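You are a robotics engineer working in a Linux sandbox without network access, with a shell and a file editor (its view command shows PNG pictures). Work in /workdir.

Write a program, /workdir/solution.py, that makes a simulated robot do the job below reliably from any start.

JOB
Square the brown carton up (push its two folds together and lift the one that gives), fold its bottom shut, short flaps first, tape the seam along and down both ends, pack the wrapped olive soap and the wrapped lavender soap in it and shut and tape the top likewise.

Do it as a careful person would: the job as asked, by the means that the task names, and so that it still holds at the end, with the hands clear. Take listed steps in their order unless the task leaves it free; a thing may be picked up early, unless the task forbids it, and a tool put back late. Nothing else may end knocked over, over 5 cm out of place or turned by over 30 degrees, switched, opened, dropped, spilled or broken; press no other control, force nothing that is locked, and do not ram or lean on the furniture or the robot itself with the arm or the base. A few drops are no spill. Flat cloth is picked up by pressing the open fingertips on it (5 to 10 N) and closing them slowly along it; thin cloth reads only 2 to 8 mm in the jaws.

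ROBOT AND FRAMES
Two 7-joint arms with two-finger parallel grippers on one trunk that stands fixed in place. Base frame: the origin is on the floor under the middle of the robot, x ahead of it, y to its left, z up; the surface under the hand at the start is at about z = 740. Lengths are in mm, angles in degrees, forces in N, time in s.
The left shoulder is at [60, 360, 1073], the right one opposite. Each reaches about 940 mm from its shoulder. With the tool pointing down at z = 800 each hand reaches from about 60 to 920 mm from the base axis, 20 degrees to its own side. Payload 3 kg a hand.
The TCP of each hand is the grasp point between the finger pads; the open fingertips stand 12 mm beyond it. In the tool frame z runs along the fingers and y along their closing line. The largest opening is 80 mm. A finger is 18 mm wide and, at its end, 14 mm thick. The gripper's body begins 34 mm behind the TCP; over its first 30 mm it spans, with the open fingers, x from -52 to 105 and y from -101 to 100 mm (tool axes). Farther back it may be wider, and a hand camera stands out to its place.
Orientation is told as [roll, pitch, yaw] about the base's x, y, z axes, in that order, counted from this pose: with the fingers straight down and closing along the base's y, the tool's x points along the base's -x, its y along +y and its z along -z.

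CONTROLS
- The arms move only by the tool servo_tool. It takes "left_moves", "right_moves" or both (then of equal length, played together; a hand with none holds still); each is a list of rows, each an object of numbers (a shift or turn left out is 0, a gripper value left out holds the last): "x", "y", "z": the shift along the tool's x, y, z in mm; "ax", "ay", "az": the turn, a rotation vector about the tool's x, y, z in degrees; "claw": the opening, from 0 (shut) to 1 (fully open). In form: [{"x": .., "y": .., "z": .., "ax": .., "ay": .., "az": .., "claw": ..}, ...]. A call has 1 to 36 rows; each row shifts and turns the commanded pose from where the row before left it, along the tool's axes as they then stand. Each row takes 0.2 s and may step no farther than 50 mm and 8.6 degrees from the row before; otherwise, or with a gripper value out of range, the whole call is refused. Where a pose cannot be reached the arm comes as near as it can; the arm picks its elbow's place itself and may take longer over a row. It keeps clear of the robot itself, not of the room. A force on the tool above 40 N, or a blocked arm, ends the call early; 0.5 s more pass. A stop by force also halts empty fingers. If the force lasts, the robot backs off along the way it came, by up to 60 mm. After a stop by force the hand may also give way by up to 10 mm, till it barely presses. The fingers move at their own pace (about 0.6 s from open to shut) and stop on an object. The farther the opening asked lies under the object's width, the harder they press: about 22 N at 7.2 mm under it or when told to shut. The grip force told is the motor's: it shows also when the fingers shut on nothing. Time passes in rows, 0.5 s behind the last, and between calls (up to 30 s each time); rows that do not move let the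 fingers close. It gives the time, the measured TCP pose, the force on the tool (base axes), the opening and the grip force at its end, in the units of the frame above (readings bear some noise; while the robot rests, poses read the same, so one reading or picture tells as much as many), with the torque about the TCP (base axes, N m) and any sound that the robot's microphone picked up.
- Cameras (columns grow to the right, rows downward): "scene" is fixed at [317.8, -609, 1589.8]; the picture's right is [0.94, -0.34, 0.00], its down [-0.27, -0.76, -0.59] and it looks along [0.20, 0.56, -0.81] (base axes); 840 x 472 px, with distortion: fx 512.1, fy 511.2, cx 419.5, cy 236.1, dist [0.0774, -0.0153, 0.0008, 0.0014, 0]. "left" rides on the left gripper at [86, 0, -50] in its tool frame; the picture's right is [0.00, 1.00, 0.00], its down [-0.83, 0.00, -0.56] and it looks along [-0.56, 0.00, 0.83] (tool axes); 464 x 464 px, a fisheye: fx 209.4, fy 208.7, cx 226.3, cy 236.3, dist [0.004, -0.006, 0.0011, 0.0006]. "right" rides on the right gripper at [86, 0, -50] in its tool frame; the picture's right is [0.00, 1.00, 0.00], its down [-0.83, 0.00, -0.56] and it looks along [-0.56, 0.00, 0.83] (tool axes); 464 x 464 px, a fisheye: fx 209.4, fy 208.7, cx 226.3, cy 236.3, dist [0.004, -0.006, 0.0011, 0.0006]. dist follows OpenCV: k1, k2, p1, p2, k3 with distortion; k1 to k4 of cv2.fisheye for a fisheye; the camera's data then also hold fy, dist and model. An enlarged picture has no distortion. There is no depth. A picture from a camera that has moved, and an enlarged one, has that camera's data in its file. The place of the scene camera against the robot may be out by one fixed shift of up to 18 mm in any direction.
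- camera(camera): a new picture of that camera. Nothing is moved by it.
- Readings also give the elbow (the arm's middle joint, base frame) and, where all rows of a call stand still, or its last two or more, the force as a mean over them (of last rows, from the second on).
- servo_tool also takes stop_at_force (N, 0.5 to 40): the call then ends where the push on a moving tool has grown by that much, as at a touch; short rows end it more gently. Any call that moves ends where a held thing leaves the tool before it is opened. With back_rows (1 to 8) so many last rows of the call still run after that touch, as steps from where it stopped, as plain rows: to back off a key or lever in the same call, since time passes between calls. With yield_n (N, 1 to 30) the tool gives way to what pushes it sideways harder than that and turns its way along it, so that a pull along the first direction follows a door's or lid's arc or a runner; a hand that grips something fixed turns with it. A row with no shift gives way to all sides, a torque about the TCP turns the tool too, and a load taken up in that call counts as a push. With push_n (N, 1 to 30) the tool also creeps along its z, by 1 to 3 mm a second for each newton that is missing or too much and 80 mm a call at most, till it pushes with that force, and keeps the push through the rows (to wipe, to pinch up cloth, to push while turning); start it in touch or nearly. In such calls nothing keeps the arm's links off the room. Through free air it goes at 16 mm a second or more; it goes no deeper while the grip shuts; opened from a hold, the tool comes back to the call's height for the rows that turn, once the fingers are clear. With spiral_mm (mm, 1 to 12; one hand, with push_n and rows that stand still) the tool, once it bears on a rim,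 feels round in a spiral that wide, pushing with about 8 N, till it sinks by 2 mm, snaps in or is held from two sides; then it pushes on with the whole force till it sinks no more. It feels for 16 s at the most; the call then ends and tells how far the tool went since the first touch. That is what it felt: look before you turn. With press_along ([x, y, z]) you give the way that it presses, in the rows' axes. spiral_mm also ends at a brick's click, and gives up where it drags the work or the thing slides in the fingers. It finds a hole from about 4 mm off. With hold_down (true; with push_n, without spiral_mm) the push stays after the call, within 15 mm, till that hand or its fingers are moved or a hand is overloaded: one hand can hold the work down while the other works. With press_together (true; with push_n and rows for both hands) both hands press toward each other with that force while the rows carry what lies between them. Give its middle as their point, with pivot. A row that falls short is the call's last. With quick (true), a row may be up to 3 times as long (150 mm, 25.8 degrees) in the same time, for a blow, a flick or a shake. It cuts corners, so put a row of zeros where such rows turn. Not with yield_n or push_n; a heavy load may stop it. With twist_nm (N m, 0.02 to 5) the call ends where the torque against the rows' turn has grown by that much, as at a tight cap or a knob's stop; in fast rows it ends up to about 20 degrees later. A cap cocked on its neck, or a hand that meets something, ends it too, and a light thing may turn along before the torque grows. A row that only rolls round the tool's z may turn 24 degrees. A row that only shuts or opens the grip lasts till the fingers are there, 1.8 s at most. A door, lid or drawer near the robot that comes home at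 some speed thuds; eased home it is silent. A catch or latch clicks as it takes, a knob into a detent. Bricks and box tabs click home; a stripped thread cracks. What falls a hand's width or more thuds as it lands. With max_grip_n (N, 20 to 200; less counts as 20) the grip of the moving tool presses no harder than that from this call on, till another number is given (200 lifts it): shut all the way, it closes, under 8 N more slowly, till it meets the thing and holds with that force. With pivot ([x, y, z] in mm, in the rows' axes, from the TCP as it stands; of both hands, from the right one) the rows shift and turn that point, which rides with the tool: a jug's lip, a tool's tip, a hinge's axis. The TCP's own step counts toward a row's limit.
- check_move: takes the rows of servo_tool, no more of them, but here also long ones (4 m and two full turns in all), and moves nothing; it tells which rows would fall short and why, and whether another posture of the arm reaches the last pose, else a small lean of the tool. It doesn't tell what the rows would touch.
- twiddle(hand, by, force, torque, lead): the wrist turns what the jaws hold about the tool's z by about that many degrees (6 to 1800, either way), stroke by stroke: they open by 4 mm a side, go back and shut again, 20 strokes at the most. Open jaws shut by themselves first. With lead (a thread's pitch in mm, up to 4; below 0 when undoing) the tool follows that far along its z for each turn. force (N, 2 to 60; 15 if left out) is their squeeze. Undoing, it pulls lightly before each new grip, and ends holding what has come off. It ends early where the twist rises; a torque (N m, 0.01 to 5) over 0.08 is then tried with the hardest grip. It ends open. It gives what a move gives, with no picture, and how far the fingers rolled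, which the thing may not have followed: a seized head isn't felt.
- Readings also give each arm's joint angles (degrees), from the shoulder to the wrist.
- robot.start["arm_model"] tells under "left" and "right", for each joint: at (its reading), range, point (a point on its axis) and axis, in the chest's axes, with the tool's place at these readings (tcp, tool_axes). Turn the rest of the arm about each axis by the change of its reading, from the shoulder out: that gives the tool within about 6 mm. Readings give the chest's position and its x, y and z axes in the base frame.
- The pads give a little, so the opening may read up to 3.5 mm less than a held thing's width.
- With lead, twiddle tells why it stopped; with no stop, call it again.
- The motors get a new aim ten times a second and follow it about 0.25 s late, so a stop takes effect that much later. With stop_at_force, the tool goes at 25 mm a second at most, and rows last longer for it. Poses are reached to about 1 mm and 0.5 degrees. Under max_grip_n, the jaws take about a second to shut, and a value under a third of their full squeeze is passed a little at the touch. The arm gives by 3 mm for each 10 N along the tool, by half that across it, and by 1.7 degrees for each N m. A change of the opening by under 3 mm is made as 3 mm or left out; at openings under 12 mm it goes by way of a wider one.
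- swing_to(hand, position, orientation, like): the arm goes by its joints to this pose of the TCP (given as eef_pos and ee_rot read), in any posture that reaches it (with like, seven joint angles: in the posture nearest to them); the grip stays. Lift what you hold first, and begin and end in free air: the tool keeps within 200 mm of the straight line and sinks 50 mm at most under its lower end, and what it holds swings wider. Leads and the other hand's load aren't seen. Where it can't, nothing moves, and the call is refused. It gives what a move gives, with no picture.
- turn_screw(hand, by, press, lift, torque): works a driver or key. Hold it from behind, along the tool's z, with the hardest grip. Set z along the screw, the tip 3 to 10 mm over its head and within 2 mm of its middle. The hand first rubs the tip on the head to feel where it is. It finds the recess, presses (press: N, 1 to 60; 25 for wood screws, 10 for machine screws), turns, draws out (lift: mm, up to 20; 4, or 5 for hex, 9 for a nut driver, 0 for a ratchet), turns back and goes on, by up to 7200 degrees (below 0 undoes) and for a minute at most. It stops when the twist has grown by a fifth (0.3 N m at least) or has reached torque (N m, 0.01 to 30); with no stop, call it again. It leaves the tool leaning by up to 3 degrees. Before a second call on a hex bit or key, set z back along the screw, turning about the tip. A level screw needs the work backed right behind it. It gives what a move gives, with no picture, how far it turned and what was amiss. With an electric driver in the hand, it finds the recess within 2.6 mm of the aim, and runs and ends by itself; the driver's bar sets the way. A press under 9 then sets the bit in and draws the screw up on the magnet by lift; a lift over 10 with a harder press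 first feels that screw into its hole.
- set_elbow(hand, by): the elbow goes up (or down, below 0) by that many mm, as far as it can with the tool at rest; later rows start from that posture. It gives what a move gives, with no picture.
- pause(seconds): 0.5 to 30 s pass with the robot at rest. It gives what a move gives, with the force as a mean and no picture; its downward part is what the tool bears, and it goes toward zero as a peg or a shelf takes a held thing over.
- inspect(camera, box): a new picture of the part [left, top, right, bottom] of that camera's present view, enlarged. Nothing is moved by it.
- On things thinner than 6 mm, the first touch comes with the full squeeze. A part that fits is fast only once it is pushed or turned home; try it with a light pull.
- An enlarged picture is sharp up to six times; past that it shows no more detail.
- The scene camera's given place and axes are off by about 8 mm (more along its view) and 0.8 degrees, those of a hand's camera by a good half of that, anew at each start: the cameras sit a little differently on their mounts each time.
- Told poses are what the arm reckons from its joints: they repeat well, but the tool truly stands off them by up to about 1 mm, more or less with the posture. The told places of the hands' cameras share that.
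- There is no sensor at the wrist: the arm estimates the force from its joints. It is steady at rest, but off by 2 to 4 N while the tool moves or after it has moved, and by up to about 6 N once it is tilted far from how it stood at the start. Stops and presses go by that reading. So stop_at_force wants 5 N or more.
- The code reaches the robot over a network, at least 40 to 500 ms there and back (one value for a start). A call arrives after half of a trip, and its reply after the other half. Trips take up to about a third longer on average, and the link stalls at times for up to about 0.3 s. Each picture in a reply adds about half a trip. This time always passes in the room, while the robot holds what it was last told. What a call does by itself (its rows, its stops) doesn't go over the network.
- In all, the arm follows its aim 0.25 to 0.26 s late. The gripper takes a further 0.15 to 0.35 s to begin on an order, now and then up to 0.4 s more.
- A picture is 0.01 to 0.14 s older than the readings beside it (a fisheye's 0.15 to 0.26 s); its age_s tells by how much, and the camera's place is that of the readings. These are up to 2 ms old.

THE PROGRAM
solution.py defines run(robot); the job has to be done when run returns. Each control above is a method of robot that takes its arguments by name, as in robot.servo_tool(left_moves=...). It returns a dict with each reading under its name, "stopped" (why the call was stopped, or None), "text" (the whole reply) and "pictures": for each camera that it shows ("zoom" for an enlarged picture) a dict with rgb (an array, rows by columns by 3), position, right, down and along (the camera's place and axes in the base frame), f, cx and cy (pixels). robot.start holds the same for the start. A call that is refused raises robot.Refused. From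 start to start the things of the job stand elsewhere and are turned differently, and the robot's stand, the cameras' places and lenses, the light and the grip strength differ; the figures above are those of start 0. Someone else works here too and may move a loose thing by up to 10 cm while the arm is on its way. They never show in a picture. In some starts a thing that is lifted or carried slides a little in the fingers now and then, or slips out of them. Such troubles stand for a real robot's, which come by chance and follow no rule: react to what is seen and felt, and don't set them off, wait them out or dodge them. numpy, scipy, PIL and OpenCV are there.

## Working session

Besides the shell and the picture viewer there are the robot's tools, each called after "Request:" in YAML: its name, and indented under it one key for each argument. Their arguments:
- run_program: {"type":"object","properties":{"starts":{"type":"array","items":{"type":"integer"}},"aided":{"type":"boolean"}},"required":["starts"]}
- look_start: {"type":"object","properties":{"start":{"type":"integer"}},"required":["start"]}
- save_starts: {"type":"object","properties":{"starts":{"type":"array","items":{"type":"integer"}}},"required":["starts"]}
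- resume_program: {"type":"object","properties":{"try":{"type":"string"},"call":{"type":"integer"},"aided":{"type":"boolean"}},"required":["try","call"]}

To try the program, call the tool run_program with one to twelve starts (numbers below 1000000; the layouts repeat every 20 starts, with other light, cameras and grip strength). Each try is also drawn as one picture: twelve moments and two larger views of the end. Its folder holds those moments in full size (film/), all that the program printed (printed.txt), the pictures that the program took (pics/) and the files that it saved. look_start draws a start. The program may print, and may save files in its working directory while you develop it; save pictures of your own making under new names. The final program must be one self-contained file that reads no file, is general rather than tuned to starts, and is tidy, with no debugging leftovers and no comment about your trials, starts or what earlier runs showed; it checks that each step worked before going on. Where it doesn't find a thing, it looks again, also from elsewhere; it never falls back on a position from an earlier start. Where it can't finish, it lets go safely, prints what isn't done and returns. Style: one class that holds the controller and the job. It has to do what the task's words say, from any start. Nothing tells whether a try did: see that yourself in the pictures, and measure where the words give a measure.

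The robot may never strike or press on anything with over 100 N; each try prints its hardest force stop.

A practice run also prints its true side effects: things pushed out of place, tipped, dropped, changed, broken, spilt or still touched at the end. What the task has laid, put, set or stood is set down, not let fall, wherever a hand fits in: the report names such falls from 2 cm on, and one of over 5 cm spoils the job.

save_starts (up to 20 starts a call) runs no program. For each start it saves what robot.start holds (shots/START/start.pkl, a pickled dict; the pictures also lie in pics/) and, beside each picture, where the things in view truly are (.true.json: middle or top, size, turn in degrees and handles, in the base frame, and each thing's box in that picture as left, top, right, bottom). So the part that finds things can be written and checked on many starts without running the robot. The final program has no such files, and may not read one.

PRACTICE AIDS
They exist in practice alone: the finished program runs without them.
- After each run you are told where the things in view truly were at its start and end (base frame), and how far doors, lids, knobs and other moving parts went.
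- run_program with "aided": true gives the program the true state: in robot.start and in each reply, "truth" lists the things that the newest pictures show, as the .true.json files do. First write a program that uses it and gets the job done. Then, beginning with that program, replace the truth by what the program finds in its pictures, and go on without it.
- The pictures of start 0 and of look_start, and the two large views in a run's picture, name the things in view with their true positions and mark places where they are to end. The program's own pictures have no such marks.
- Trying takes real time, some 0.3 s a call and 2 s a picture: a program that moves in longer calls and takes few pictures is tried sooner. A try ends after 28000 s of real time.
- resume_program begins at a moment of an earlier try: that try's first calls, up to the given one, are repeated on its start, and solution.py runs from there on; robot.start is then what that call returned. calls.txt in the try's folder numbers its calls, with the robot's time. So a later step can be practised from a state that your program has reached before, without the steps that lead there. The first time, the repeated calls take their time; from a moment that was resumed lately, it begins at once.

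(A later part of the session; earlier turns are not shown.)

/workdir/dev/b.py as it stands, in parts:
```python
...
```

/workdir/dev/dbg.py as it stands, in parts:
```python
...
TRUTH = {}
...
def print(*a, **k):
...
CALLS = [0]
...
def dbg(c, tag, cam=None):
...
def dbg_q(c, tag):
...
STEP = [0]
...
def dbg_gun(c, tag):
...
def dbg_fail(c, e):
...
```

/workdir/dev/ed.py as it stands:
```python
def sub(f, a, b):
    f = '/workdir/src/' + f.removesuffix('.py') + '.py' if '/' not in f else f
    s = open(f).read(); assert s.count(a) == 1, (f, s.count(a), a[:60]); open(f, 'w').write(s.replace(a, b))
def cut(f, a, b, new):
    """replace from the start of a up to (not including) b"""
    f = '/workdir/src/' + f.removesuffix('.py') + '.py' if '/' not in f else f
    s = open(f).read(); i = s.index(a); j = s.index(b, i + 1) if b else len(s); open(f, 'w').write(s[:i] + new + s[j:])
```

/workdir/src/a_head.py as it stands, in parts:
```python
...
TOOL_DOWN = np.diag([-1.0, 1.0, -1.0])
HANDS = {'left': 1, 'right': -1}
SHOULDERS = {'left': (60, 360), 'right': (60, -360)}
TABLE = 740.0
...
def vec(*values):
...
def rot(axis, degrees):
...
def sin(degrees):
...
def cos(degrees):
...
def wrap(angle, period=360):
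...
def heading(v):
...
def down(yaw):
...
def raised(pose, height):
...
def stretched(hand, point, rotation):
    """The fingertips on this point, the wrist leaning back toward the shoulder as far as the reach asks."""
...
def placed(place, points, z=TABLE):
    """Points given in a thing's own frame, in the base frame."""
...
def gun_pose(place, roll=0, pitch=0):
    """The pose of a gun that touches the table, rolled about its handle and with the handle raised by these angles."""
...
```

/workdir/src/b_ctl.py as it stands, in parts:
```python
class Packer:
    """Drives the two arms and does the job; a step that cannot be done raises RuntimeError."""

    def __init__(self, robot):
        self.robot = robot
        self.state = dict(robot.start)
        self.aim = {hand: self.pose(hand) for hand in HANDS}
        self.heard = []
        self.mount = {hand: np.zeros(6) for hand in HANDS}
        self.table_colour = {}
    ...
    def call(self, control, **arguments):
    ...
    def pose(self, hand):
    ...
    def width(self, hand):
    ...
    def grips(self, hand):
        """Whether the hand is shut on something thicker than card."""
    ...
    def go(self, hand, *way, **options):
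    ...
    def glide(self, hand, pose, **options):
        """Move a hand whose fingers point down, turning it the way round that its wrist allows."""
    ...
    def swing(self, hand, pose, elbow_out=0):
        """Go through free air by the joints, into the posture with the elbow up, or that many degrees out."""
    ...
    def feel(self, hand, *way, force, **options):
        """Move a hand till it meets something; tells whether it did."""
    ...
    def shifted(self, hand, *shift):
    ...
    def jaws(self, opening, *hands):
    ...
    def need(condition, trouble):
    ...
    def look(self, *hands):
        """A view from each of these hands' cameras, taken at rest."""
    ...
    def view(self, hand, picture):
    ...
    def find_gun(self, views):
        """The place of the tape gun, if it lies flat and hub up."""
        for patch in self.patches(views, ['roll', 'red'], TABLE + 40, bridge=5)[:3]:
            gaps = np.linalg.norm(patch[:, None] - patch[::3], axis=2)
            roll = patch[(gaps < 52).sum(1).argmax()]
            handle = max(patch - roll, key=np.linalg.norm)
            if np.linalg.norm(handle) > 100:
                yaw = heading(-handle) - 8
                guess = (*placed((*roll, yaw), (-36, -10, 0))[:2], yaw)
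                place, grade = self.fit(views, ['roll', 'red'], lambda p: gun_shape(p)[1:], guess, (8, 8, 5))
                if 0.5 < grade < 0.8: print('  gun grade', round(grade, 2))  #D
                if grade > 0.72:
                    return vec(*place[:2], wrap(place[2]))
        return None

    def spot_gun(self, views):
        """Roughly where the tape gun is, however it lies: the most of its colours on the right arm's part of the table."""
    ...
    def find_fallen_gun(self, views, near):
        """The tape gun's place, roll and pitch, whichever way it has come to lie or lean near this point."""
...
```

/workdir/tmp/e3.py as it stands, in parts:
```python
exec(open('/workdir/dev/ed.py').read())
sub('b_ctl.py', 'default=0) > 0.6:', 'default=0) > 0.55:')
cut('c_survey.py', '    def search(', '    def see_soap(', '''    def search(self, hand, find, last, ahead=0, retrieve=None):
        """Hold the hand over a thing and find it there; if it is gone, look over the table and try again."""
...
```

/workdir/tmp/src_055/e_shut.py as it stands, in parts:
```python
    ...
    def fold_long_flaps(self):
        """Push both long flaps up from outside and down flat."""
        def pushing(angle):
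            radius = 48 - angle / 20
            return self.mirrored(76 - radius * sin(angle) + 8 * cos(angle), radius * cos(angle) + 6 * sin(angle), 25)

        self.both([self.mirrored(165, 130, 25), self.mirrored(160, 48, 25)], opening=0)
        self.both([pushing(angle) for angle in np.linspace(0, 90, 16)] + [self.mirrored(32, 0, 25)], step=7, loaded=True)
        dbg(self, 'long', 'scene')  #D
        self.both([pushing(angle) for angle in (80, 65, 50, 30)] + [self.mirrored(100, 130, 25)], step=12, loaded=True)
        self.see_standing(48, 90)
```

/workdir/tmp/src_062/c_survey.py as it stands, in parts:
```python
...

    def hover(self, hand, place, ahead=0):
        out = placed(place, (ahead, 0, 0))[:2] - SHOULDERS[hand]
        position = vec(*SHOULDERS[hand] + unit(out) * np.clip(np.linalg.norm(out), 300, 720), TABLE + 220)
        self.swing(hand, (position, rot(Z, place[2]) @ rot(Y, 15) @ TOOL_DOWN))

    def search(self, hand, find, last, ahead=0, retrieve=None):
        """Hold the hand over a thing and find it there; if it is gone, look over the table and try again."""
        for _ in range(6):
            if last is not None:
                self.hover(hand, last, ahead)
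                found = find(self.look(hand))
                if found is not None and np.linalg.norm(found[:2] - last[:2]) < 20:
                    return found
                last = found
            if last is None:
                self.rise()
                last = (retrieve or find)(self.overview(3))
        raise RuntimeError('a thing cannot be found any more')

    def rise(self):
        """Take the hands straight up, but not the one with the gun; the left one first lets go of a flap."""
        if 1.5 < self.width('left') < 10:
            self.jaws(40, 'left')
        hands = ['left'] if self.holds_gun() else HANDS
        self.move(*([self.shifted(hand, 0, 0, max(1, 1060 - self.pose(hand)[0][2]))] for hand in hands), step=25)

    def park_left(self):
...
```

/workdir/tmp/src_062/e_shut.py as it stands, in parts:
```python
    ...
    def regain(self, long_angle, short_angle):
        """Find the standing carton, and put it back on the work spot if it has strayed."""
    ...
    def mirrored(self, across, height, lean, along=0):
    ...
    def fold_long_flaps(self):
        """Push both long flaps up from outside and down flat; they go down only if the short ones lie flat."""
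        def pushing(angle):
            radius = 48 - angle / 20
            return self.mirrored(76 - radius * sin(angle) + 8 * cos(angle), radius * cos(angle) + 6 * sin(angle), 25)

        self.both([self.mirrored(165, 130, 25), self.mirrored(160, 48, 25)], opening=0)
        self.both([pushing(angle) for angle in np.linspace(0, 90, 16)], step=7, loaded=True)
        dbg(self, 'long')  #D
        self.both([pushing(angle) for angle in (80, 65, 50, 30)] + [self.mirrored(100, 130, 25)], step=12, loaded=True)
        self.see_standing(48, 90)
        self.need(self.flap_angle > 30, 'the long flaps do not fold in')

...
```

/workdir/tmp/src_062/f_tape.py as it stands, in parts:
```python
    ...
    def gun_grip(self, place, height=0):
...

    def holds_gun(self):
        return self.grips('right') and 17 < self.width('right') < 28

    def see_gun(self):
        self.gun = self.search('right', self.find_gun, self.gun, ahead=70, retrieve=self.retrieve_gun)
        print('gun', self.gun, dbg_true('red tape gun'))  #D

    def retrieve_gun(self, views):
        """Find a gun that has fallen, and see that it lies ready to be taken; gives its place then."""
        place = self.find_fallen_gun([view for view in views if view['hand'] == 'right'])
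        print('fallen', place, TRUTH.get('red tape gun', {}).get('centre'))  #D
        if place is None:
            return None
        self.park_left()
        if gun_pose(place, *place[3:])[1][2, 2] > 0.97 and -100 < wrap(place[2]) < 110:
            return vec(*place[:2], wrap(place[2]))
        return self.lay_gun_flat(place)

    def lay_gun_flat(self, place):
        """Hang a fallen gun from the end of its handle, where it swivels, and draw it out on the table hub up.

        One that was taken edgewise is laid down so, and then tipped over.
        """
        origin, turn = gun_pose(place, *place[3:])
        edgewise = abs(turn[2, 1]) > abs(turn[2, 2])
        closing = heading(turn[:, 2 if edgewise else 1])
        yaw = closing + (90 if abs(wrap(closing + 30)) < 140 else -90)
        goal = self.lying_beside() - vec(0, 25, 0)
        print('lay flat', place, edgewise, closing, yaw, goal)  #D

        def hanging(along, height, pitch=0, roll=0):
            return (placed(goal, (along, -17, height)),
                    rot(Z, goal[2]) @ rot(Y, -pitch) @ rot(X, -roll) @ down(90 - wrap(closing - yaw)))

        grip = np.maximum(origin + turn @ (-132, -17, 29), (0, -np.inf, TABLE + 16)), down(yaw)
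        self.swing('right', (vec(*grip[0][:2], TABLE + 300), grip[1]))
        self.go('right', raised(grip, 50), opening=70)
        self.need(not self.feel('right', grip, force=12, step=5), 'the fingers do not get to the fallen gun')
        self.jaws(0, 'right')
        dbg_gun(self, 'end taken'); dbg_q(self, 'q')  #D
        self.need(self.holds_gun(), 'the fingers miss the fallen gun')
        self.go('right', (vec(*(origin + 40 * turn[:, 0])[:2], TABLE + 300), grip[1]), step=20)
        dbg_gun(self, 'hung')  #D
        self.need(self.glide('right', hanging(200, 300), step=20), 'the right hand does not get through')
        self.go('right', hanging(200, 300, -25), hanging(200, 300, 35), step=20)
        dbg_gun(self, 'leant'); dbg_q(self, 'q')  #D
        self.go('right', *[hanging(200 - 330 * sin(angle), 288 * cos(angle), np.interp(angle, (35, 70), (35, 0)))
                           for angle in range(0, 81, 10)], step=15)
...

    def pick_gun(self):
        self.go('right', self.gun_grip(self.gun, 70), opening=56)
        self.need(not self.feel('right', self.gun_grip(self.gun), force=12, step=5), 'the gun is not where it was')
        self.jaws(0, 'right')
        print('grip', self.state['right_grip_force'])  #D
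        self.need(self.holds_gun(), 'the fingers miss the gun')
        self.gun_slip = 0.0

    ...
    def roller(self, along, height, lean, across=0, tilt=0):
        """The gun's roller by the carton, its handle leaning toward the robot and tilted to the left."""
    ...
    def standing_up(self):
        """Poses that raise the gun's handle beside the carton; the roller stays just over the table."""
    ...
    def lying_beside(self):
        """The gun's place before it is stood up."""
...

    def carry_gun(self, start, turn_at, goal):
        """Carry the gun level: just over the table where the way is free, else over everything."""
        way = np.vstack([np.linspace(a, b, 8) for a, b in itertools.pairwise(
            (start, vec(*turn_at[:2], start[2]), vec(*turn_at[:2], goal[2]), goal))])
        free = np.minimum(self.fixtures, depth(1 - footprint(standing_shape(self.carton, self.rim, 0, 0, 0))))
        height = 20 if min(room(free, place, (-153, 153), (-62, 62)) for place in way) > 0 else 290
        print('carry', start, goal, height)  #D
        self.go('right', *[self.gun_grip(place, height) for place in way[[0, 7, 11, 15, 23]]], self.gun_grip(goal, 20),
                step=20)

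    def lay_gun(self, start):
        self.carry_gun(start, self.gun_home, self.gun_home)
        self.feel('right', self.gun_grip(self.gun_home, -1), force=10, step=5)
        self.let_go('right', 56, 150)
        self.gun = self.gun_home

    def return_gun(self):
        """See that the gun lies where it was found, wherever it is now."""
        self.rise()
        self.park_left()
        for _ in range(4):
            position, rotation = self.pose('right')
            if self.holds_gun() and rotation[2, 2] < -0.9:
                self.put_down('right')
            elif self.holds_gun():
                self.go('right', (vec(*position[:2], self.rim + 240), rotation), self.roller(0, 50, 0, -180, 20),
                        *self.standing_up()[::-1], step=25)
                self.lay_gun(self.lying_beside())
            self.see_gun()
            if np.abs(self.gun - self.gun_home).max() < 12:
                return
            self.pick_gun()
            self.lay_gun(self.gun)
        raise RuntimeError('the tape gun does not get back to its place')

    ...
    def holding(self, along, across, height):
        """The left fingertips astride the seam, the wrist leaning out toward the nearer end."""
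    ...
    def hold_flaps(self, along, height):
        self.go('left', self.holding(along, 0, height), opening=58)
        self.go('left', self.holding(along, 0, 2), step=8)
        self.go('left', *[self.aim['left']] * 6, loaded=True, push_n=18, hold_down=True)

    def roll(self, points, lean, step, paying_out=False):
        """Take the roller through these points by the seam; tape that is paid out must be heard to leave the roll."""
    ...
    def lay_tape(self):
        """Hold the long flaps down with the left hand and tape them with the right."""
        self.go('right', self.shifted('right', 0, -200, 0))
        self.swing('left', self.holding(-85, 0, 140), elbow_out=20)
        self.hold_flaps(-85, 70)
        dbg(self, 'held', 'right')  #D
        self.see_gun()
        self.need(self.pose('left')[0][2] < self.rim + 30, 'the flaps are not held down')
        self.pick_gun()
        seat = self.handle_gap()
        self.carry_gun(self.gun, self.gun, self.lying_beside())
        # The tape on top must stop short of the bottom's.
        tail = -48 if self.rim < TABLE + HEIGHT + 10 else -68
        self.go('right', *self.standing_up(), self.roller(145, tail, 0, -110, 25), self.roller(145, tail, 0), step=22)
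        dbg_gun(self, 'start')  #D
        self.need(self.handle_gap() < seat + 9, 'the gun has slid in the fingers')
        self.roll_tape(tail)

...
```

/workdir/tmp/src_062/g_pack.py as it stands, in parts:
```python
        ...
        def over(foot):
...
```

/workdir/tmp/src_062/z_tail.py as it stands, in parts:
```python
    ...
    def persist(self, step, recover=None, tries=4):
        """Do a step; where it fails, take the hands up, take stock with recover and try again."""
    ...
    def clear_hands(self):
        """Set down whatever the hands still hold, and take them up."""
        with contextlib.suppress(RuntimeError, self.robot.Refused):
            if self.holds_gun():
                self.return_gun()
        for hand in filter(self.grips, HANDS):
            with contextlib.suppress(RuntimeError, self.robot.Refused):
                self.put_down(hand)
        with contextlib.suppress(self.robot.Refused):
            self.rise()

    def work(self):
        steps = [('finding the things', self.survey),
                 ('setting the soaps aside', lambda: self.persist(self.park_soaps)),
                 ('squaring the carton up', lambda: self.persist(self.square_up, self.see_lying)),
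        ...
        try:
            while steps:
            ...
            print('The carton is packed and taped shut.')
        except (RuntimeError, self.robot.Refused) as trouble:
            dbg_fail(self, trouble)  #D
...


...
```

```bash
cd /workdir; grep -h '^carry' runs/*/log.txt | awk '{print $NF}' | sort | uniq -c; grep '^carry' runs/*/log.txt | grep -v ' 20$' | cut -c1-120
cat > tmp/e1.py <<'E'
exec(open('/workdir/dev/ed.py').read())
sub('b_ctl', "            if np.linalg.norm(handle) > 100:", "            if np.linalg.norm(handle) > 100 and roll[1] < 150:")
sub('b_ctl', "a step that cannot be done raises RuntimeError.", "a step that fails raises RuntimeError, a lost thing LookupError.")
sub('c_survey', "def hover(self, hand, place, ahead=0):", "def hover(self, hand, place, ahead=0, height=220, tilt=15):")
sub('c_survey', "300, 720), TABLE + 220)", "300, 720), TABLE + height)")
sub('c_survey', "rot(Z, place[2]) @ rot(Y, 15) @ TOOL_DOWN))", "rot(Z, place[2]) @ rot(Y, tilt) @ TOOL_DOWN))")
sub('c_survey', "raise RuntimeError('a thing cannot be found any more')", "raise LookupError('a thing cannot be found any more')")
sub('c_survey', "hands = ['left'] if self.holds_gun() else HANDS", "hands = ['left'] if self.grips('right') else HANDS")
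cut('f_tape', "    def holds_gun(self):", "    def see_gun", "")
cut('f_tape', "    def retrieve_gun", "    def pick_gun", '''    def retrieve_gun(self, views):
        """Find a gun that has fallen, and see that it lies ready to be taken; gives its place then."""
        near = self.spot_gun(views)
        if near is None:
            return None
        self.park_left()
        views = [view for view in views if view['hand'] == 'right']
        for turn in (60, 0, -60):
            self.hover('right', vec(*near, heading(near - SHOULDERS['right']) + turn), -80, height=330, tilt=0)
            views += self.look('right')
        place = self.find_fallen_gun(views, near)
        print('fallen', place, TRUTH.get('red tape gun', {}).get('centre'))  #D
        if place is None:
            return None
        if gun_pose(place, *place[3:])[1][2, 2] > 0.93 and -100 < wrap(place[2]) < 110:
            return vec(*place[:2], wrap(place[2]))
        return self.lay_gun_flat(place)

    def lay_gun_flat(self, place):
        """Hang a fallen gun from the end of its handle, where it swivels, and draw it out on the table hub up.

        One that was taken edgewise comes down on its roll, and is then tipped over.
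        """
        origin, turn = gun_pose(place, *place[3:])
        edgewise = abs(turn[2, 1]) > abs(turn[2, 2])
        closing = heading(turn[:, 2 if edgewise else 1])
        yaw = closing + (90 if abs(wrap(closing + 30)) < 140 else -90)
        goal = self.lying_beside() - vec(0, 25, 0)
        print('lay flat', place, edgewise, closing, yaw, goal)  #D

        def hanging(along, height, pitch=0, roll=0):
            return (placed(goal, (along, -17 - roll, height)),
                    rot(Z, goal[2]) @ rot(Y, -pitch) @ rot(X, roll) @ down(90 - wrap(closing - yaw)))

        grip = stretched('right', np.maximum(origin + turn @ (-132, -17, 29) - 12 * Z, (0, -np.inf, TABLE + 4)), down(yaw))
        self.swing('right', raised(grip, TABLE + 300 - grip[0][2]))
        self.go('right', raised(grip, 50), opening=70)
        self.need(not self.feel('right', grip, force=12, step=5), 'the fingers do not get to the fallen gun')
        self.jaws(0, 'right')
        dbg_gun(self, 'end taken'); dbg_q(self, 'q')  #D
        self.need(17 < self.width('right') < 40, 'the fingers miss the fallen gun')
        self.go('right', stretched('right', vec(*(origin + 40 * turn[:, 0])[:2], TABLE + 288), down(yaw)), step=20)
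        dbg_gun(self, 'hung')  #D
        self.need(self.glide('right', hanging(200, 300), step=20), 'the right hand does not get through')
        self.go('right', hanging(200, 300, -25), hanging(200, 300, 35), step=20)
        dbg_gun(self, 'leant'); dbg_q(self, 'q')  #D
        self.go('right', *[hanging(200 - 330 * sin(angle), 288 * cos(angle), np.interp(angle, (35, 70), (35, 0)))
                           for angle in range(0, 71, 10)], step=15)
        self.go('right', *[hanging(-130, 70), hanging(-130, 70, 0, 48)] if edgewise else [hanging(-130, 32)], step=6)
        dbg_gun(self, 'laid'); dbg_q(self, 'q')  #D
        self.jaws(70, 'right')
        position, rotation = self.pose('right')
        self.go('right', (position - 120 * rotation[:, 2], rotation), step=20)
        return goal

''')
sub('f_tape', "self.need(self.holds_gun(), 'the fingers miss the gun')", "self.need(17 < self.width('right') < 28, 'the fingers miss the gun')")
cut('f_tape', "    def carry_gun", "    def lay_gun(", '''    def carry_gun(self, start, turn_at, goal):
        """Carry the gun level and just over the table."""
        turning = [vec(*turn_at[:2], yaw) for yaw in np.linspace(start[2], goal[2], 3)]
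        self.go('right', *[self.gun_grip(place, 20) for place in (start, *turning, goal)], step=20)

''')
sub('f_tape', "if self.holds_gun() and rotation[2, 2] < -0.9:", "if self.grips('right') and rotation[2, 2] < -0.6:")
sub('f_tape', "elif self.holds_gun():", "elif self.grips('right'):")
sub('f_tape', """        self.go('left', self.holding(along, 0, height), opening=58)
        self.go('left', self.holding(along, 0, 2), step=8)
""", """        self.go('left', self.holding(along, 0, height), opening=70)
        self.go('left', self.holding(along, 0, 25), step=8)
        self.go('left', self.holding(along, 0, 2), step=5, loaded=True, opening=58)
""")
sub('e_shut', "np.linspace(0, 90, 16)], step=7, loaded=True)", "np.linspace(0, 90, 16)] + [self.mirrored(32, 0, 25)], step=7, loaded=True)")
sub('e_shut', "self.flap_angle > 30, 'the long flaps do not fold in'", "self.flap_angle > 37, 'the long flaps do not fold in'")
sub('z_tail', """        with contextlib.suppress(RuntimeError, self.robot.Refused):
            if self.holds_gun():""", """        with contextlib.suppress(RuntimeError, LookupError, self.robot.Refused):
            if self.grips('right'):""")
sub('z_tail', "except (RuntimeError, self.robot.Refused) as trouble:", "except (RuntimeError, LookupError, self.robot.Refused) as trouble:")
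E
python3 tmp/e1.py; grep -n holds_gun src/*; for f in runs/062_start{0,13,21,35,6} runs/056_start{21,23,32,36,38}; do n=$(grep -o '^\[[0-9]*|[0-9]*s\] held' $f/log.txt | tr -d '[' | cut -d'|' -f1 | tr '\n' ' '); for k in $n; do awk -v k=$k '$1<=k{l=$0} END{print l}' $f/q.txt | grep -o 'l \[[^]]*\]' ; done | tr '\n' ' '; echo; done
```

```text
    128 20
      5 290
runs/050_start17/log.txt:carry [ 601.9 -536.1   10.6] [ 665.8 -183.3  -77.2] 290
runs/050_start17/log.txt:carry [ 665.8 -183.3  -77.2] [ 591.6 -536.5    9.5] 290
runs/050_start17/log.txt:carry [ 593.  -536.4   10.2] [ 702.9 -172.6  -71. ] 290
runs/050_start17/log.txt:carry [ 702.9 -172.6  -71. ] [ 591.6 -536.5    9.5] 290
runs/062_start0/log.txt:carry [ 512.4 -122.1  -61.6] [ 542.4 -585.9    8.8] 290
l [465, 89, 931] l [463, 101, 931] 
l [461, 92, 932] 
l [472, 94, 931] 
l [414, 106, 931] 
l [468, 79, 937] l [486, 91, 931] l [485, 94, 931] 
l [466, 93, 932] l [465, 105, 931] l [465, 102, 931] l [466, 102, 931] l [467, 102, 931] l [466, 101, 931] l [469, 100, 931] l [470, 102, 857] 
l [470, 93, 931] l [475, 93, 857] 
l [463, 90, 935] l [435, 101, 932] l [441, 96, 857] 
l [463, 98, 932] l [475, 99, 932] l [475, 94, 857] 
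l [459, 96, 931] l [460, 88, 931] l [473, 77, 857] l [468, 89, 857] 
```

```bash
cd /workdir; sed -i "s/self.pose('left')\[0\]\[2\] < self.rim + 30/self.pose('left')[0][2] < self.rim + 17.5/" src/f_tape.py; grep -c 'rim + 17.5' src/f_tape.py
cat > tmp/x_drop.py <<'E'

_work = Packer.work
def _w(c):
    _work(c)
    if STEP[0] < 4: return
    k = int(c.gun_home[0] * 7 + c.gun_home[1] * 3) % 7
    for n in range(3):
        at = (1.5, 2.0, 2.5, 3.0, 3.7, -2.5, -3.0)[(k + 3 * n) % 7]
        print('== DROP at', at, CALLS[0])
        try:
            c.go('right', c.shifted('right', 0, -200, 0)); c.swing('left', c.holding(-85, 0, 140), elbow_out=20); c.hold_flaps(-85, 70)
            dbg(c, 'held', 'right')
            c.see_gun(); c.pick_gun(); c.carry_gun(c.gun, c.gun, c.lying_beside())
            way = [*c.standing_up(), c.roller(145, -68, 0, -110, 25), c.roller(145, -68, 0)] if at > 0 else [*c.standing_up(), c.roller(-130, -10, 10, -165, 18), c.roller(-165, -15, 20)]
            if at < 0: c.go('left', c.holding(-85, 0, 30), c.holding(-55, 140, 60), c.holding(80, 190, 70), step=20)
            at = abs(at)
            i, f = int(at), at % 1; a, b = way[i], way[i + 1]
            c.go('right', *way[:i + 1], (a[0] + f * (b[0] - a[0]), a[1] @ Rotation.from_rotvec(f * Rotation.from_matrix(a[1].T @ b[1]).as_rotvec()).as_matrix()), step=22)
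            c.jaws(80, 'right'); c.go('right', (c.pose('right')[0] - 40 * c.pose('right')[1][:, 2], c.pose('right')[1])); c.jaws(0, 'right')
            c.call('inspect', camera='scene', box=[100, 20, 700, 420])
            c.rise(); c.persist(c.return_gun, tries=3); c.regain(60, 90)
            print('RECOVERED', CALLS[0])
        except (RuntimeError, LookupError) as e:
            dbg_fail(c, e); break
Packer.work = _w
E
python3 dev/b.py until=4 extra=tmp/x_drop.py
```

```text
1
```

Request:
run_program:
  starts: [21,6,13,35,9,14]
  aided: true

```text
start 21: the program ran to its end; ended at 427 s after 259 calls; force stops 0; side effects: none; picture: runs/063_start21/film.png
truly, at the start (base frame, mm): brown carton middle [647.0, -207.0, 742.0], turned 110.0 degrees; wrapped olive soap middle [586.0, 151.0, 760.0], turned 123.0 degrees; brown carton inside top [689.0, -192.0, 818.0], turned 110.0 degrees; wrapped lavender soap middle [733.0, 171.0, 760.0], turned 41.0 degrees; brown carton left top flap middle [579.0, -269.0, 748.0], turned to 0.0 degrees (shut 90.0, open 0.0); brown carton front top flap middle [564.0, -238.0, 742.0], turned to 0.0 degrees (shut 90.0, open 0.0); brown carton left wall middle [659.0, -240.0, 748.0], turned to 2.0 degrees (shut 90.0, open 0.0); brown carton back top flap middle [513.0, -97.0, 751.0], turned to 0.0 degrees (shut 90.0, open 0.0); brown carton left bottom flap middle [739.0, -212.0, 748.0], turned to 0.0 degrees (shut 90.0, open 0.0); red tape gun middle [689.0, -536.0, 769.0], turned 10.0 degrees; brown carton front bottom flap middle [731.0, -177.0, 742.0], turned to 0.0 degrees (shut 90.0, open 0.0); brown carton back wall middle [596.0, -66.0, 751.0], turned to 178.0 degrees (shut 90.0, open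 0.0); brown carton right top flap middle [504.0, -62.0, 744.0], turned to -0.0 degrees (shut 90.0, open 0.0); brown carton right wall middle [584.0, -33.0, 744.0], turned to 2.0 degrees (shut 90.0, open 0.0); brown carton back bottom flap middle [680.0, -36.0, 751.0], turned to 0.0 degrees (shut 90.0, open 0.0)
truly, at the end (base frame, mm): brown carton middle [520.0, 165.0, 866.0], turned -18.0 degrees; brown carton inside top [543.0, 238.0, 911.0], turned -18.0 degrees; wrapped lavender soap middle [679.0, 361.0, 760.0], turned -180.0 degrees; brown carton back bottom flap middle [560.0, 282.0, 940.0], turned to 53.0 degrees (shut 90.0, open 0.0); brown carton right bottom flap middle [615.0, 216.0, 914.0], turned to 88.5 degrees (shut 90.0, open 0.0); brown carton front bottom flap middle [529.0, 194.0, 940.0], turned to 52.7 degrees (shut 90.0, open 0.0); brown carton left bottom flap middle [474.0, 260.0, 915.0], turned to 87.8 degrees (shut 90.0, open 0.0); brown carton right wall middle [651.0, 203.0, 866.0], turned to 89.1 degrees (shut 90.0, open 0.0); brown carton back wall middle [569.0, 311.0, 866.0], turned to 90.9 degrees (shut 90.0, open 0.0); brown carton left wall middle [438.0, 273.0, 866.0], turned to 89.1 degrees (shut 90.0, open 0.0); brown carton right top flap middle [651.0, 203.0, 782.0], turned to -0.0 degrees (shut 90.0, open 0.0); brown carton back top flap middle [569.0, 310.0, 778.0], turned to 1.5 degrees (shut 90.0, open 0.0); brown carton front top flap middle [520.0, 165.0, 778.0], turned to 0.4 degrees (shut 90.0, open 0.0); brown carton left top flap middle [438.0, 273.0, 782.0], turned to 0.2 degrees (shut 90.0, open 0.0); red tape gun middle [556.0, 111.0, 769.0], turned 172.0 degrees
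truly, parts that move: brown carton left top flap turns from 90 (shut) to 0 (open) degrees: 0 at the start, 0 to 0.2 on the way, 0.2 at the end; brown carton front top flap turns from 90 (shut) to 0 (open) degrees: 0 at the start, 0 to 3 on the way, 0.4 at the end; brown carton left wall turns from 90 (shut) to 0 (open) degrees: 2 at the start, 2 to 134.9 on the way, 89.1 at the end; brown carton back top flap turns from 90 (shut) to 0 (open) degrees: 0 at the start, -0.5 to 1.5 on the way, 1.5 at the end; brown carton left bottom flap turns from 90 (shut) to 0 (open) degrees: 0 at the start, 0 to 163 on the way, 87.8 at the end; brown carton front bottom flap turns from 90 (shut) to 0 (open) degrees: 0 at the start, -80.8 to 90.1 on the way, 52.7 at the end; brown carton back wall turns from 90 (shut) to 0 (open) degrees: 178 at the start, 45.1 to 178 on the way, 90.9 at the end; brown carton right top flap turns from 90 (shut) to 0 (open) degrees: -0 at the start, -0.1 to -0 on the way, -0 at the end
FAILED a thing cannot be found any more

start 6: the program ran to its end; ended at 608 s after 375 calls; force stops 0; side effects: none; picture: runs/063_start6/film.png
truly, at the start (base frame, mm): brown carton middle [649.0, -23.0, 742.0], turned -90.0 degrees; wrapped olive soap middle [513.0, 224.0, 760.0], turned -121.0 degrees; brown carton inside top [604.0, -23.0, 818.0], turned -90.0 degrees; wrapped lavender soap middle [751.0, 186.0, 760.0], turned 110.0 degrees; brown carton back wall middle [649.0, -173.0, 751.0], turned to 178.0 degrees (shut 90.0, open 0.0); brown carton back top flap middle [738.0, -173.0, 751.0], turned to 0.0 degrees (shut 90.0, open 0.0); brown carton right wall middle [649.0, -209.0, 744.0], turned to 2.0 degrees (shut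 90.0, open 0.0); brown carton right top flap middle [734.0, -208.0, 744.0], turned to -0.0 degrees (shut 90.0, open 0.0); brown carton back bottom flap middle [560.0, -173.0, 751.0], turned to 0.0 degrees (shut 90.0, open 0.0); brown carton right bottom flap middle [564.0, -209.0, 744.0], turned to -0.0 degrees (shut 90.0, open 0.0); brown carton front top flap middle [738.0, -23.0, 742.0], turned to 0.0 degrees (shut 90.0, open 0.0); brown carton left wall middle [649.0, 12.0, 748.0], turned to 2.0 degrees (shut 90.0, open 0.0); brown carton left top flap middle [734.0, 12.0, 748.0], turned to 0.0 degrees (shut 90.0, open 0.0); brown carton front bottom flap middle [560.0, -24.0, 742.0], turned to 0.0 degrees (shut 90.0, open 0.0); brown carton left bottom flap middle [564.0, 12.0, 748.0], turned to 0.0 degrees (shut 90.0, open 0.0); red tape gun middle [689.0, -486.0, 769.0], turned 10.0 degrees
truly, at the end (base frame, mm): brown carton middle [562.0, 34.0, 866.0], turned 10.0 degrees; wrapped olive soap middle [514.0, 450.0, 760.0], turned 0.0 degrees; brown carton inside top [549.0, 109.0, 911.0], turned 10.0 degrees; wrapped lavender soap middle [679.0, 361.0, 760.0], turned 180.0 degrees; brown carton front bottom flap middle [557.0, 64.0, 940.0], turned to 53.3 degrees (shut 90.0, open 0.0); brown carton back bottom flap middle [548.0, 156.0, 940.0], turned to 53.2 degrees (shut 90.0, open 0.0); brown carton right bottom flap middle [625.0, 124.0, 913.0], turned to 89.8 degrees (shut 90.0, open 0.0); brown carton left bottom flap middle [480.0, 96.0, 914.0], turned to 89.5 degrees (shut 90.0, open 0.0); brown carton right wall middle [663.0, 129.0, 866.0], turned to 87.4 degrees (shut 90.0, open 0.0); brown carton back wall middle [543.0, 186.0, 866.0], turned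 to 92.6 degrees (shut 90.0, open 0.0); brown carton left wall middle [442.0, 91.0, 866.0], turned to 87.4 degrees (shut 90.0, open 0.0); brown carton right top flap middle [662.0, 128.0, 782.0], turned to 1.4 degrees (shut 90.0, open 0.0); brown carton front top flap middle [562.0, 34.0, 778.0], turned to 0.8 degrees (shut 90.0, open 0.0); brown carton back top flap middle [543.0, 185.0, 778.0], turned to 1.2 degrees (shut 90.0, open 0.0); brown carton left top flap middle [442.0, 91.0, 782.0], turned to 0.0 degrees (shut 90.0, open 0.0); red tape gun middle [751.0, 207.0, 769.0], turned -97.0 degrees
truly, parts that move: brown carton back wall turns from 90 (shut) to 0 (open) degrees: 178 at the start, 45.2 to 178 on the way, 92.6 at the end; brown carton back top flap turns from 90 (shut) to 0 (open) degrees: 0 at the start, -0.3 to 1.2 on the way, 1.2 at the end; brown carton right wall turns from 90 (shut) to 0 (open) degrees: 2 at the start, 2 to 134.8 on the way, 87.4 at the end; brown carton right top flap turns from 90 (shut) to 0 (open) degrees: -0 at the start, -0 to 1.4 on the way, 1.4 at the end; brown carton back bottom flap turns from 90 (shut) to 0 (open) degrees: 0 at the start, -81.6 to 90.3 on the way, 53.2 at the end; brown carton right bottom flap turns from 90 (shut) to 0 (open) degrees: -0 at the start, -0 to 169.2 on the way, 89.8 at the end; brown carton front top flap turns from 90 (shut) to 0 (open) degrees: 0 at the start, 0 to 1.7 on the way, 0.8 at the end; brown carton left wall turns from 90 (shut) to 0 (open) degrees: 2 at the start, 2 to 134.8 on the way, 87.4 at the end
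FAILED a thing cannot be found any more

start 13: the program ran to its end; ended at 629 s after 389 calls; force stops 0; side effects: none; picture: runs/063_start13/film.png
truly, at the start (base frame, mm): brown carton middle [653.0, -86.0, 742.0], turned -80.0 degrees; wrapped olive soap middle [493.0, 187.0, 760.0], turned -162.0 degrees; brown carton inside top [609.0, -93.0, 818.0], turned -80.0 degrees; wrapped lavender soap middle [734.0, 190.0, 760.0], turned 34.0 degrees; brown carton back bottom flap middle [591.0, -249.0, 751.0], turned to 0.0 degrees (shut 90.0, open 0.0); brown carton front bottom flap middle [565.0, -101.0, 742.0], turned to 0.0 degrees (shut 90.0, open 0.0); brown carton left bottom flap middle [563.0, -66.0, 748.0], turned to 0.0 degrees (shut 90.0, open 0.0); brown carton back wall middle [679.0, -233.0, 751.0], turned to 178.0 degrees (shut 90.0, open 0.0); brown carton left wall middle [647.0, -51.0, 748.0], turned to 2.0 degrees (shut 90.0, open 0.0); brown carton right bottom flap middle [601.0, -283.0, 744.0], turned to -0.0 degrees (shut 90.0, open 0.0); brown carton right wall middle [685.0, -268.0, 744.0], turned to 2.0 degrees (shut 90.0, open 0.0); brown carton back top flap middle [766.0, -218.0, 751.0], turned to 0.0 degrees (shut 90.0, open 0.0); brown carton front top flap middle [740.0, -70.0, 742.0], turned to 0.0 degrees (shut 90.0, open 0.0); brown carton left top flap middle [730.0, -36.0, 748.0], turned to 0.0 degrees (shut 90.0, open 0.0); brown carton right top flap middle [768.0, -253.0, 744.0], turned to -0.0 degrees (shut 90.0, open 0.0); red tape gun middle [639.0, -486.0, 769.0], turned 10.0 degrees
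truly, at the end (base frame, mm): brown carton middle [560.0, 37.0, 866.0], turned 11.0 degrees; wrapped olive soap middle [619.0, 420.0, 760.0], turned 140.0 degrees; brown carton inside top [545.0, 112.0, 911.0], turned 11.0 degrees; wrapped lavender soap middle [710.0, 470.0, 760.0], turned 140.0 degrees; brown carton back bottom flap middle [543.0, 159.0, 940.0], turned to 53.3 degrees (shut 90.0, open 0.0); brown carton back wall middle [537.0, 189.0, 866.0], turned to 92.6 degrees (shut 90.0, open 0.0); brown carton left bottom flap middle [476.0, 97.0, 914.0], turned to 89.0 degrees (shut 90.0, open 0.0); brown carton right bottom flap middle [620.0, 128.0, 914.0], turned to 89.4 degrees (shut 90.0, open 0.0); leaflet middle [1010.0, -116.0, 873.0], turned -80.0 degrees; brown carton front bottom flap middle [554.0, 67.0, 940.0], turned to 53.2 degrees (shut 90.0, open 0.0); brown carton left wall middle [438.0, 92.0, 866.0], turned to 87.4 degrees (shut 90.0, open 0.0); brown carton back top flap middle [537.0, 188.0, 778.0], turned to 1.4 degrees (shut 90.0, open 0.0); brown carton right wall middle [658.0, 134.0, 866.0], turned to 87.4 degrees (shut 90.0, open 0.0); brown carton left top flap middle [438.0, 92.0, 782.0], turned to 0.0 degrees (shut 90.0, open 0.0)
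truly, parts that move: brown carton back bottom flap turns from 90 (shut) to 0 (open) degrees: 0 at the start, -82.6 to 90.3 on the way, 53.3 at the end; brown carton front bottom flap turns from 90 (shut) to 0 (open) degrees: 0 at the start, -83 to 90.3 on the way, 53.2 at the end; brown carton left bottom flap turns from 90 (shut) to 0 (open) degrees: 0 at the start, 0 to 165.8 on the way, 89 at the end; brown carton back wall turns from 90 (shut) to 0 (open) degrees: 178 at the start, 45.3 to 178 on the way, 92.6 at the end; brown carton left wall turns from 90 (shut) to 0 (open) degrees: 2 at the start, 2 to 134.7 on the way, 87.4 at the end; brown carton right bottom flap turns from 90 (shut) to 0 (open) degrees: -0 at the start, -0 to 169 on the way, 89.4 at the end; brown carton right wall turns from 90 (shut) to 0 (open) degrees: 2 at the start, 2 to 134.7 on the way, 87.4 at the end; brown carton back top flap turns from 90 (shut) to 0 (open) degrees: 0 at the start, -0.2 to 1.7 on the way, 1.4 at the end
FAILED a thing cannot be found any more

start 35: the program ran to its end; ended at 802 s after 377 calls; force stops 0; side effects: none; picture: runs/063_start35/film.png
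truly, at the start (base frame, mm): wrapped olive soap middle [453.0, 1.0, 760.0], turned 64.0 degrees; brown carton inside top [440.0, -230.0, 818.0], turned -100.0 degrees; wrapped lavender soap middle [626.0, 79.0, 760.0], turned 110.0 degrees; brown carton back wall middle [457.0, -386.0, 751.0], turned to 178.0 degrees (shut 90.0, open 0.0); brown carton back bottom flap middle [369.0, -370.0, 751.0], turned to 0.0 degrees (shut 90.0, open 0.0); brown carton right wall middle [450.0, -421.0, 744.0], turned to 2.0 degrees (shut 90.0, open 0.0); brown carton back top flap middle [544.0, -402.0, 751.0], turned to 0.0 degrees (shut 90.0, open 0.0); brown carton right bottom flap middle [367.0, -405.0, 744.0], turned to -0.0 degrees (shut 90.0, open 0.0); brown carton right top flap middle [534.0, -436.0, 744.0], turned to -0.0 degrees (shut 90.0, open 0.0); brown carton left wall middle [490.0, -204.0, 748.0], turned to 2.0 degrees (shut 90.0, open 0.0); brown carton front bottom flap middle [397.0, -222.0, 742.0], turned to 0.0 degrees (shut 90.0, open 0.0); brown carton front top flap middle [571.0, -255.0, 742.0], turned to 0.0 degrees (shut 90.0, open 0.0); brown carton left bottom flap middle [407.0, -189.0, 748.0], turned to 0.0 degrees (shut 90.0, open 0.0); brown carton left top flap middle [574.0, -219.0, 748.0], turned to 0.0 degrees (shut 90.0, open 0.0); red tape gun middle [589.0, -586.0, 769.0], turned 10.0 degrees
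truly, at the end (base frame, mm): brown carton middle [532.0, 54.0, 866.0], turned 11.0 degrees; wrapped olive soap middle [620.0, 380.0, 760.0], turned -180.0 degrees; brown carton inside top [518.0, 129.0, 911.0], turned 11.0 degrees; wrapped lavender soap middle [725.0, 280.0, 760.0], turned -180.0 degrees; brown carton right bottom flap middle [593.0, 145.0, 913.0], turned to 90.0 degrees (shut 90.0, open 0.0); brown carton back bottom flap middle [516.0, 176.0, 940.0], turned to 53.3 degrees (shut 90.0, open 0.0); brown carton front bottom flap middle [526.0, 84.0, 940.0], turned to 53.3 degrees (shut 90.0, open 0.0); brown carton right wall middle [631.0, 150.0, 866.0], turned to 87.4 degrees (shut 90.0, open 0.0); brown carton back wall middle [510.0, 206.0, 866.0], turned to 92.6 degrees (shut 90.0, open 0.0); brown carton left bottom flap middle [449.0, 115.0, 913.0], turned to 89.9 degrees (shut 90.0, open 0.0); brown carton right top flap middle [630.0, 150.0, 782.0], turned to 1.2 degrees (shut 90.0, open 0.0); red tape gun middle [798.0, 227.0, 803.0], turned -119.0 degrees; brown carton left wall middle [411.0, 109.0, 866.0], turned to 87.4 degrees (shut 90.0, open 0.0); brown carton back top flap middle [510.0, 205.0, 778.0], turned to 1.2 degrees (shut 90.0, open 0.0); brown carton front top flap middle [532.0, 54.0, 778.0], turned to 0.9 degrees (shut 90.0, open 0.0); brown carton left top flap middle [411.0, 109.0, 782.0], turned to 0.0 degrees (shut 90.0, open 0.0)
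truly, parts that move: brown carton back wall turns from 90 (shut) to 0 (open) degrees: 178 at the start, 45.1 to 178 on the way, 92.6 at the end; brown carton back bottom flap turns from 90 (shut) to 0 (open) degrees: 0 at the start, -81.9 to 90.3 on the way, 53.3 at the end; brown carton right wall turns from 90 (shut) to 0 (open) degrees: 2 at the start, 2 to 134.9 on the way, 87.4 at the end; brown carton back top flap turns from 90 (shut) to 0 (open) degrees: 0 at the start, -0.2 to 1.4 on the way, 1.2 at the end; brown carton right bottom flap turns from 90 (shut) to 0 (open) degrees: -0 at the start, -0 to 169.3 on the way, 90 at the end; brown carton right top flap turns from 90 (shut) to 0 (open) degrees: -0 at the start, -0 to 5.4 on the way, 1.2 at the end; brown carton left wall turns from 90 (shut) to 0 (open) degrees: 2 at the start, 2 to 134.9 on the way, 87.4 at the end; brown carton front bottom flap turns from 90 (shut) to 0 (open) degrees: 0 at the start, -81.4 to 90.3 on the way, 53.3 at the end
FAILED the right hand does not get through

start 9: the program ran to its end; ended at 424 s after 249 calls; force stops 0; side effects: none; picture: runs/063_start9/film.png
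truly, at the start (base frame, mm): wrapped olive soap middle [302.0, 89.0, 760.0], turned 90.0 degrees; brown carton inside top [526.0, 21.0, 818.0], turned -118.0 degrees; wrapped lavender soap middle [476.0, 214.0, 760.0], turned 121.0 degrees; brown carton back wall middle [495.0, -133.0, 751.0], turned to 178.0 degrees (shut 90.0, open 0.0); brown carton back top flap middle [574.0, -174.0, 751.0], turned to 0.0 degrees (shut 90.0, open 0.0); brown carton right wall middle [479.0, -164.0, 744.0], turned to 2.0 degrees (shut 90.0, open 0.0); brown carton right top flap middle [554.0, -203.0, 744.0], turned to -0.0 degrees (shut 90.0, open 0.0); brown carton back bottom flap middle [417.0, -91.0, 751.0], turned to 0.0 degrees (shut 90.0, open 0.0); brown carton front top flap middle [644.0, -42.0, 742.0], turned to 0.0 degrees (shut 90.0, open 0.0); brown carton right bottom flap middle [404.0, -124.0, 744.0], turned to -0.0 degrees (shut 90.0, open 0.0); brown carton left wall middle [582.0, 31.0, 748.0], turned to 2.0 degrees (shut 90.0, open 0.0); brown carton left top flap middle [657.0, -9.0, 748.0], turned to 0.0 degrees (shut 90.0, open 0.0); brown carton front bottom flap middle [487.0, 41.0, 742.0], turned to 0.0 degrees (shut 90.0, open 0.0); brown carton left bottom flap middle [506.0, 71.0, 748.0], turned to 0.0 degrees (shut 90.0, open 0.0); leaflet middle [833.0, -186.0, 873.0], turned -101.0 degrees
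truly, at the end (base frame, mm): brown carton middle [548.0, 31.0, 866.0], turned 10.0 degrees; wrapped olive soap middle [409.0, 432.0, 760.0], turned 141.0 degrees; brown carton inside top [535.0, 106.0, 911.0], turned 10.0 degrees; wrapped lavender soap middle [662.0, 360.0, 760.0], turned -180.0 degrees; brown carton right bottom flap middle [610.0, 121.0, 914.0], turned to 89.1 degrees (shut 90.0, open 0.0); brown carton front bottom flap middle [543.0, 61.0, 940.0], turned to 53.2 degrees (shut 90.0, open 0.0); brown carton right wall middle [648.0, 127.0, 866.0], turned to 87.6 degrees (shut 90.0, open 0.0); brown carton back bottom flap middle [532.0, 153.0, 940.0], turned to 53.2 degrees (shut 90.0, open 0.0); brown carton back wall middle [527.0, 183.0, 866.0], turned to 92.4 degrees (shut 90.0, open 0.0); brown carton left bottom flap middle [465.0, 92.0, 914.0], turned to 88.7 degrees (shut 90.0, open 0.0); brown carton right top flap middle [648.0, 126.0, 782.0], turned to 0.0 degrees (shut 90.0, open 0.0); brown carton front top flap middle [548.0, 31.0, 778.0], turned to 0.8 degrees (shut 90.0, open 0.0); brown carton left wall middle [427.0, 87.0, 866.0], turned to 87.6 degrees (shut 90.0, open 0.0); brown carton back top flap middle [527.0, 182.0, 778.0], turned to 1.0 degrees (shut 90.0, open 0.0); red tape gun middle [913.0, 180.0, 767.0], turned -99.0 degrees; brown carton left top flap middle [427.0, 87.0, 782.0], turned to 0.0 degrees (shut 90.0, open 0.0)
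truly, parts that move: brown carton back wall turns from 90 (shut) to 0 (open) degrees: 178 at the start, 45.1 to 178 on the way, 92.4 at the end; brown carton back top flap turns from 90 (shut) to 0 (open) degrees: 0 at the start, -0.3 to 1 on the way, 1 at the end; brown carton right wall turns from 90 (shut) to 0 (open) degrees: 2 at the start, 2 to 134.9 on the way, 87.6 at the end; brown carton right top flap turns from 90 (shut) to 0 (open) degrees: -0 at the start, -0 to -0 on the way, 0 at the end; brown carton back bottom flap turns from 90 (shut) to 0 (open) degrees: 0 at the start, -83 to 90.3 on the way, 53.2 at the end; brown carton front top flap turns from 90 (shut) to 0 (open) degrees: 0 at the start, 0 to 1.7 on the way, 0.8 at the end; brown carton right bottom flap turns from 90 (shut) to 0 (open) degrees: -0 at the start, -0 to 169 on the way, 89.1 at the end; brown carton left wall turns from 90 (shut) to 0 (open) degrees: 2 at the start, 2 to 134.9 on the way, 87.6 at the end
FAILED the right hand does not get through

start 14: the program ran to its end; ended at 446 s after 267 calls; force stops 7, the hardest at 45 N; side effects: parcel front bottom is still touched; picture: runs/063_start14/film.png
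truly, at the start (base frame, mm): brown carton middle [490.0, -112.0, 742.0], turned -99.0 degrees; wrapped olive soap middle [356.0, 185.0, 760.0], turned 167.0 degrees; brown carton inside top [446.0, -105.0, 818.0], turned -99.0 degrees; wrapped lavender soap middle [477.0, 143.0, 760.0], turned -80.0 degrees; leaflet middle [746.0, -70.0, 873.0], turned -100.0 degrees; brown carton back top flap middle [554.0, -274.0, 751.0], turned to 0.0 degrees (shut 90.0, open 0.0); brown carton right top flap middle [544.0, -308.0, 744.0], turned to -0.0 degrees (shut 90.0, open 0.0); brown carton front top flap middle [578.0, -126.0, 742.0], turned to 0.0 degrees (shut 90.0, open 0.0); brown carton left top flap middle [579.0, -91.0, 748.0], turned to 0.0 degrees (shut 90.0, open 0.0); brown carton back wall middle [466.0, -260.0, 751.0], turned to 178.0 degrees (shut 90.0, open 0.0); brown carton right wall middle [460.0, -295.0, 744.0], turned to 2.0 degrees (shut 90.0, open 0.0); brown carton left wall middle [495.0, -78.0, 748.0], turned to 2.0 degrees (shut 90.0, open 0.0); brown carton left bottom flap middle [412.0, -64.0, 748.0], turned to 0.0 degrees (shut 90.0, open 0.0); brown carton back bottom flap middle [378.0, -246.0, 751.0], turned to 0.0 degrees (shut 90.0, open 0.0); brown carton right bottom flap middle [377.0, -281.0, 744.0], turned to -0.0 degrees (shut 90.0, open 0.0); brown carton front bottom flap middle [402.0, -98.0, 742.0], turned to 0.0 degrees (shut 90.0, open 0.0)
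truly, at the end (base frame, mm): brown carton middle [441.0, 271.0, 866.0], turned 2.0 degrees; brown carton inside top [439.0, 348.0, 911.0], turned 2.0 degrees; wrapped lavender soap middle [680.0, 448.0, 760.0], turned 0.0 degrees; brown carton right wall middle [551.0, 352.0, 866.0], turned to 89.8 degrees (shut 90.0, open 0.0); brown carton front bottom flap middle [440.0, 309.0, 921.0], turned to 84.1 degrees (shut 90.0, open 0.0); brown carton right bottom flap middle [513.0, 350.0, 914.0], turned to 89.3 degrees (shut 90.0, open 0.0); brown carton front top flap middle [441.0, 273.0, 778.0], turned to 1.8 degrees (shut 90.0, open 0.0); brown carton right top flap middle [551.0, 351.0, 782.0], turned to 0.1 degrees (shut 90.0, open 0.0); brown carton back bottom flap middle [438.0, 395.0, 940.0], turned to 52.6 degrees (shut 90.0, open 0.0); brown carton left bottom flap middle [366.0, 346.0, 914.0], turned to 89.3 degrees (shut 90.0, open 0.0); brown carton back wall middle [437.0, 425.0, 867.0], turned to 90.2 degrees (shut 90.0, open 0.0); red tape gun middle [500.0, 114.0, 767.0], turned -87.0 degrees; brown carton left wall middle [328.0, 345.0, 866.0], turned to 89.8 degrees (shut 90.0, open 0.0); brown carton left top flap middle [328.0, 345.0, 782.0], turned to 0.0 degrees (shut 90.0, open 0.0); leaflet middle [746.0, -70.0, 873.0], turned -100.0 degrees
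truly, parts that move: brown carton back top flap turns from 90 (shut) to 0 (open) degrees: 0 at the start, -0.1 to 3.3 on the way, 1.3 at the end; brown carton right top flap turns from 90 (shut) to 0 (open) degrees: -0 at the start, -0 to 0.1 on the way, 0.1 at the end; brown carton front top flap turns from 90 (shut) to 0 (open) degrees: 0 at the start, -1 to 1.8 on the way, 1.8 at the end; brown carton left top flap turns from 90 (shut) to 0 (open) degrees: 0 at the start, 0 to 0 on the way, 0 at the end; brown carton back wall turns from 90 (shut) to 0 (open) degrees: 178 at the start, 45.1 to 178 on the way, 90.2 at the end; brown carton right wall turns from 90 (shut) to 0 (open) degrees: 2 at the start, 2 to 134.9 on the way, 89.8 at the end; brown carton left wall turns from 90 (shut) to 0 (open) degrees: 2 at the start, 2 to 134.9 on the way, 89.8 at the end; brown carton left bottom flap turns from 90 (shut) to 0 (open) degrees: 0 at the start, 0 to 167.8 on the way, 89.3 at the end
FAILED the right hand does not get through
```

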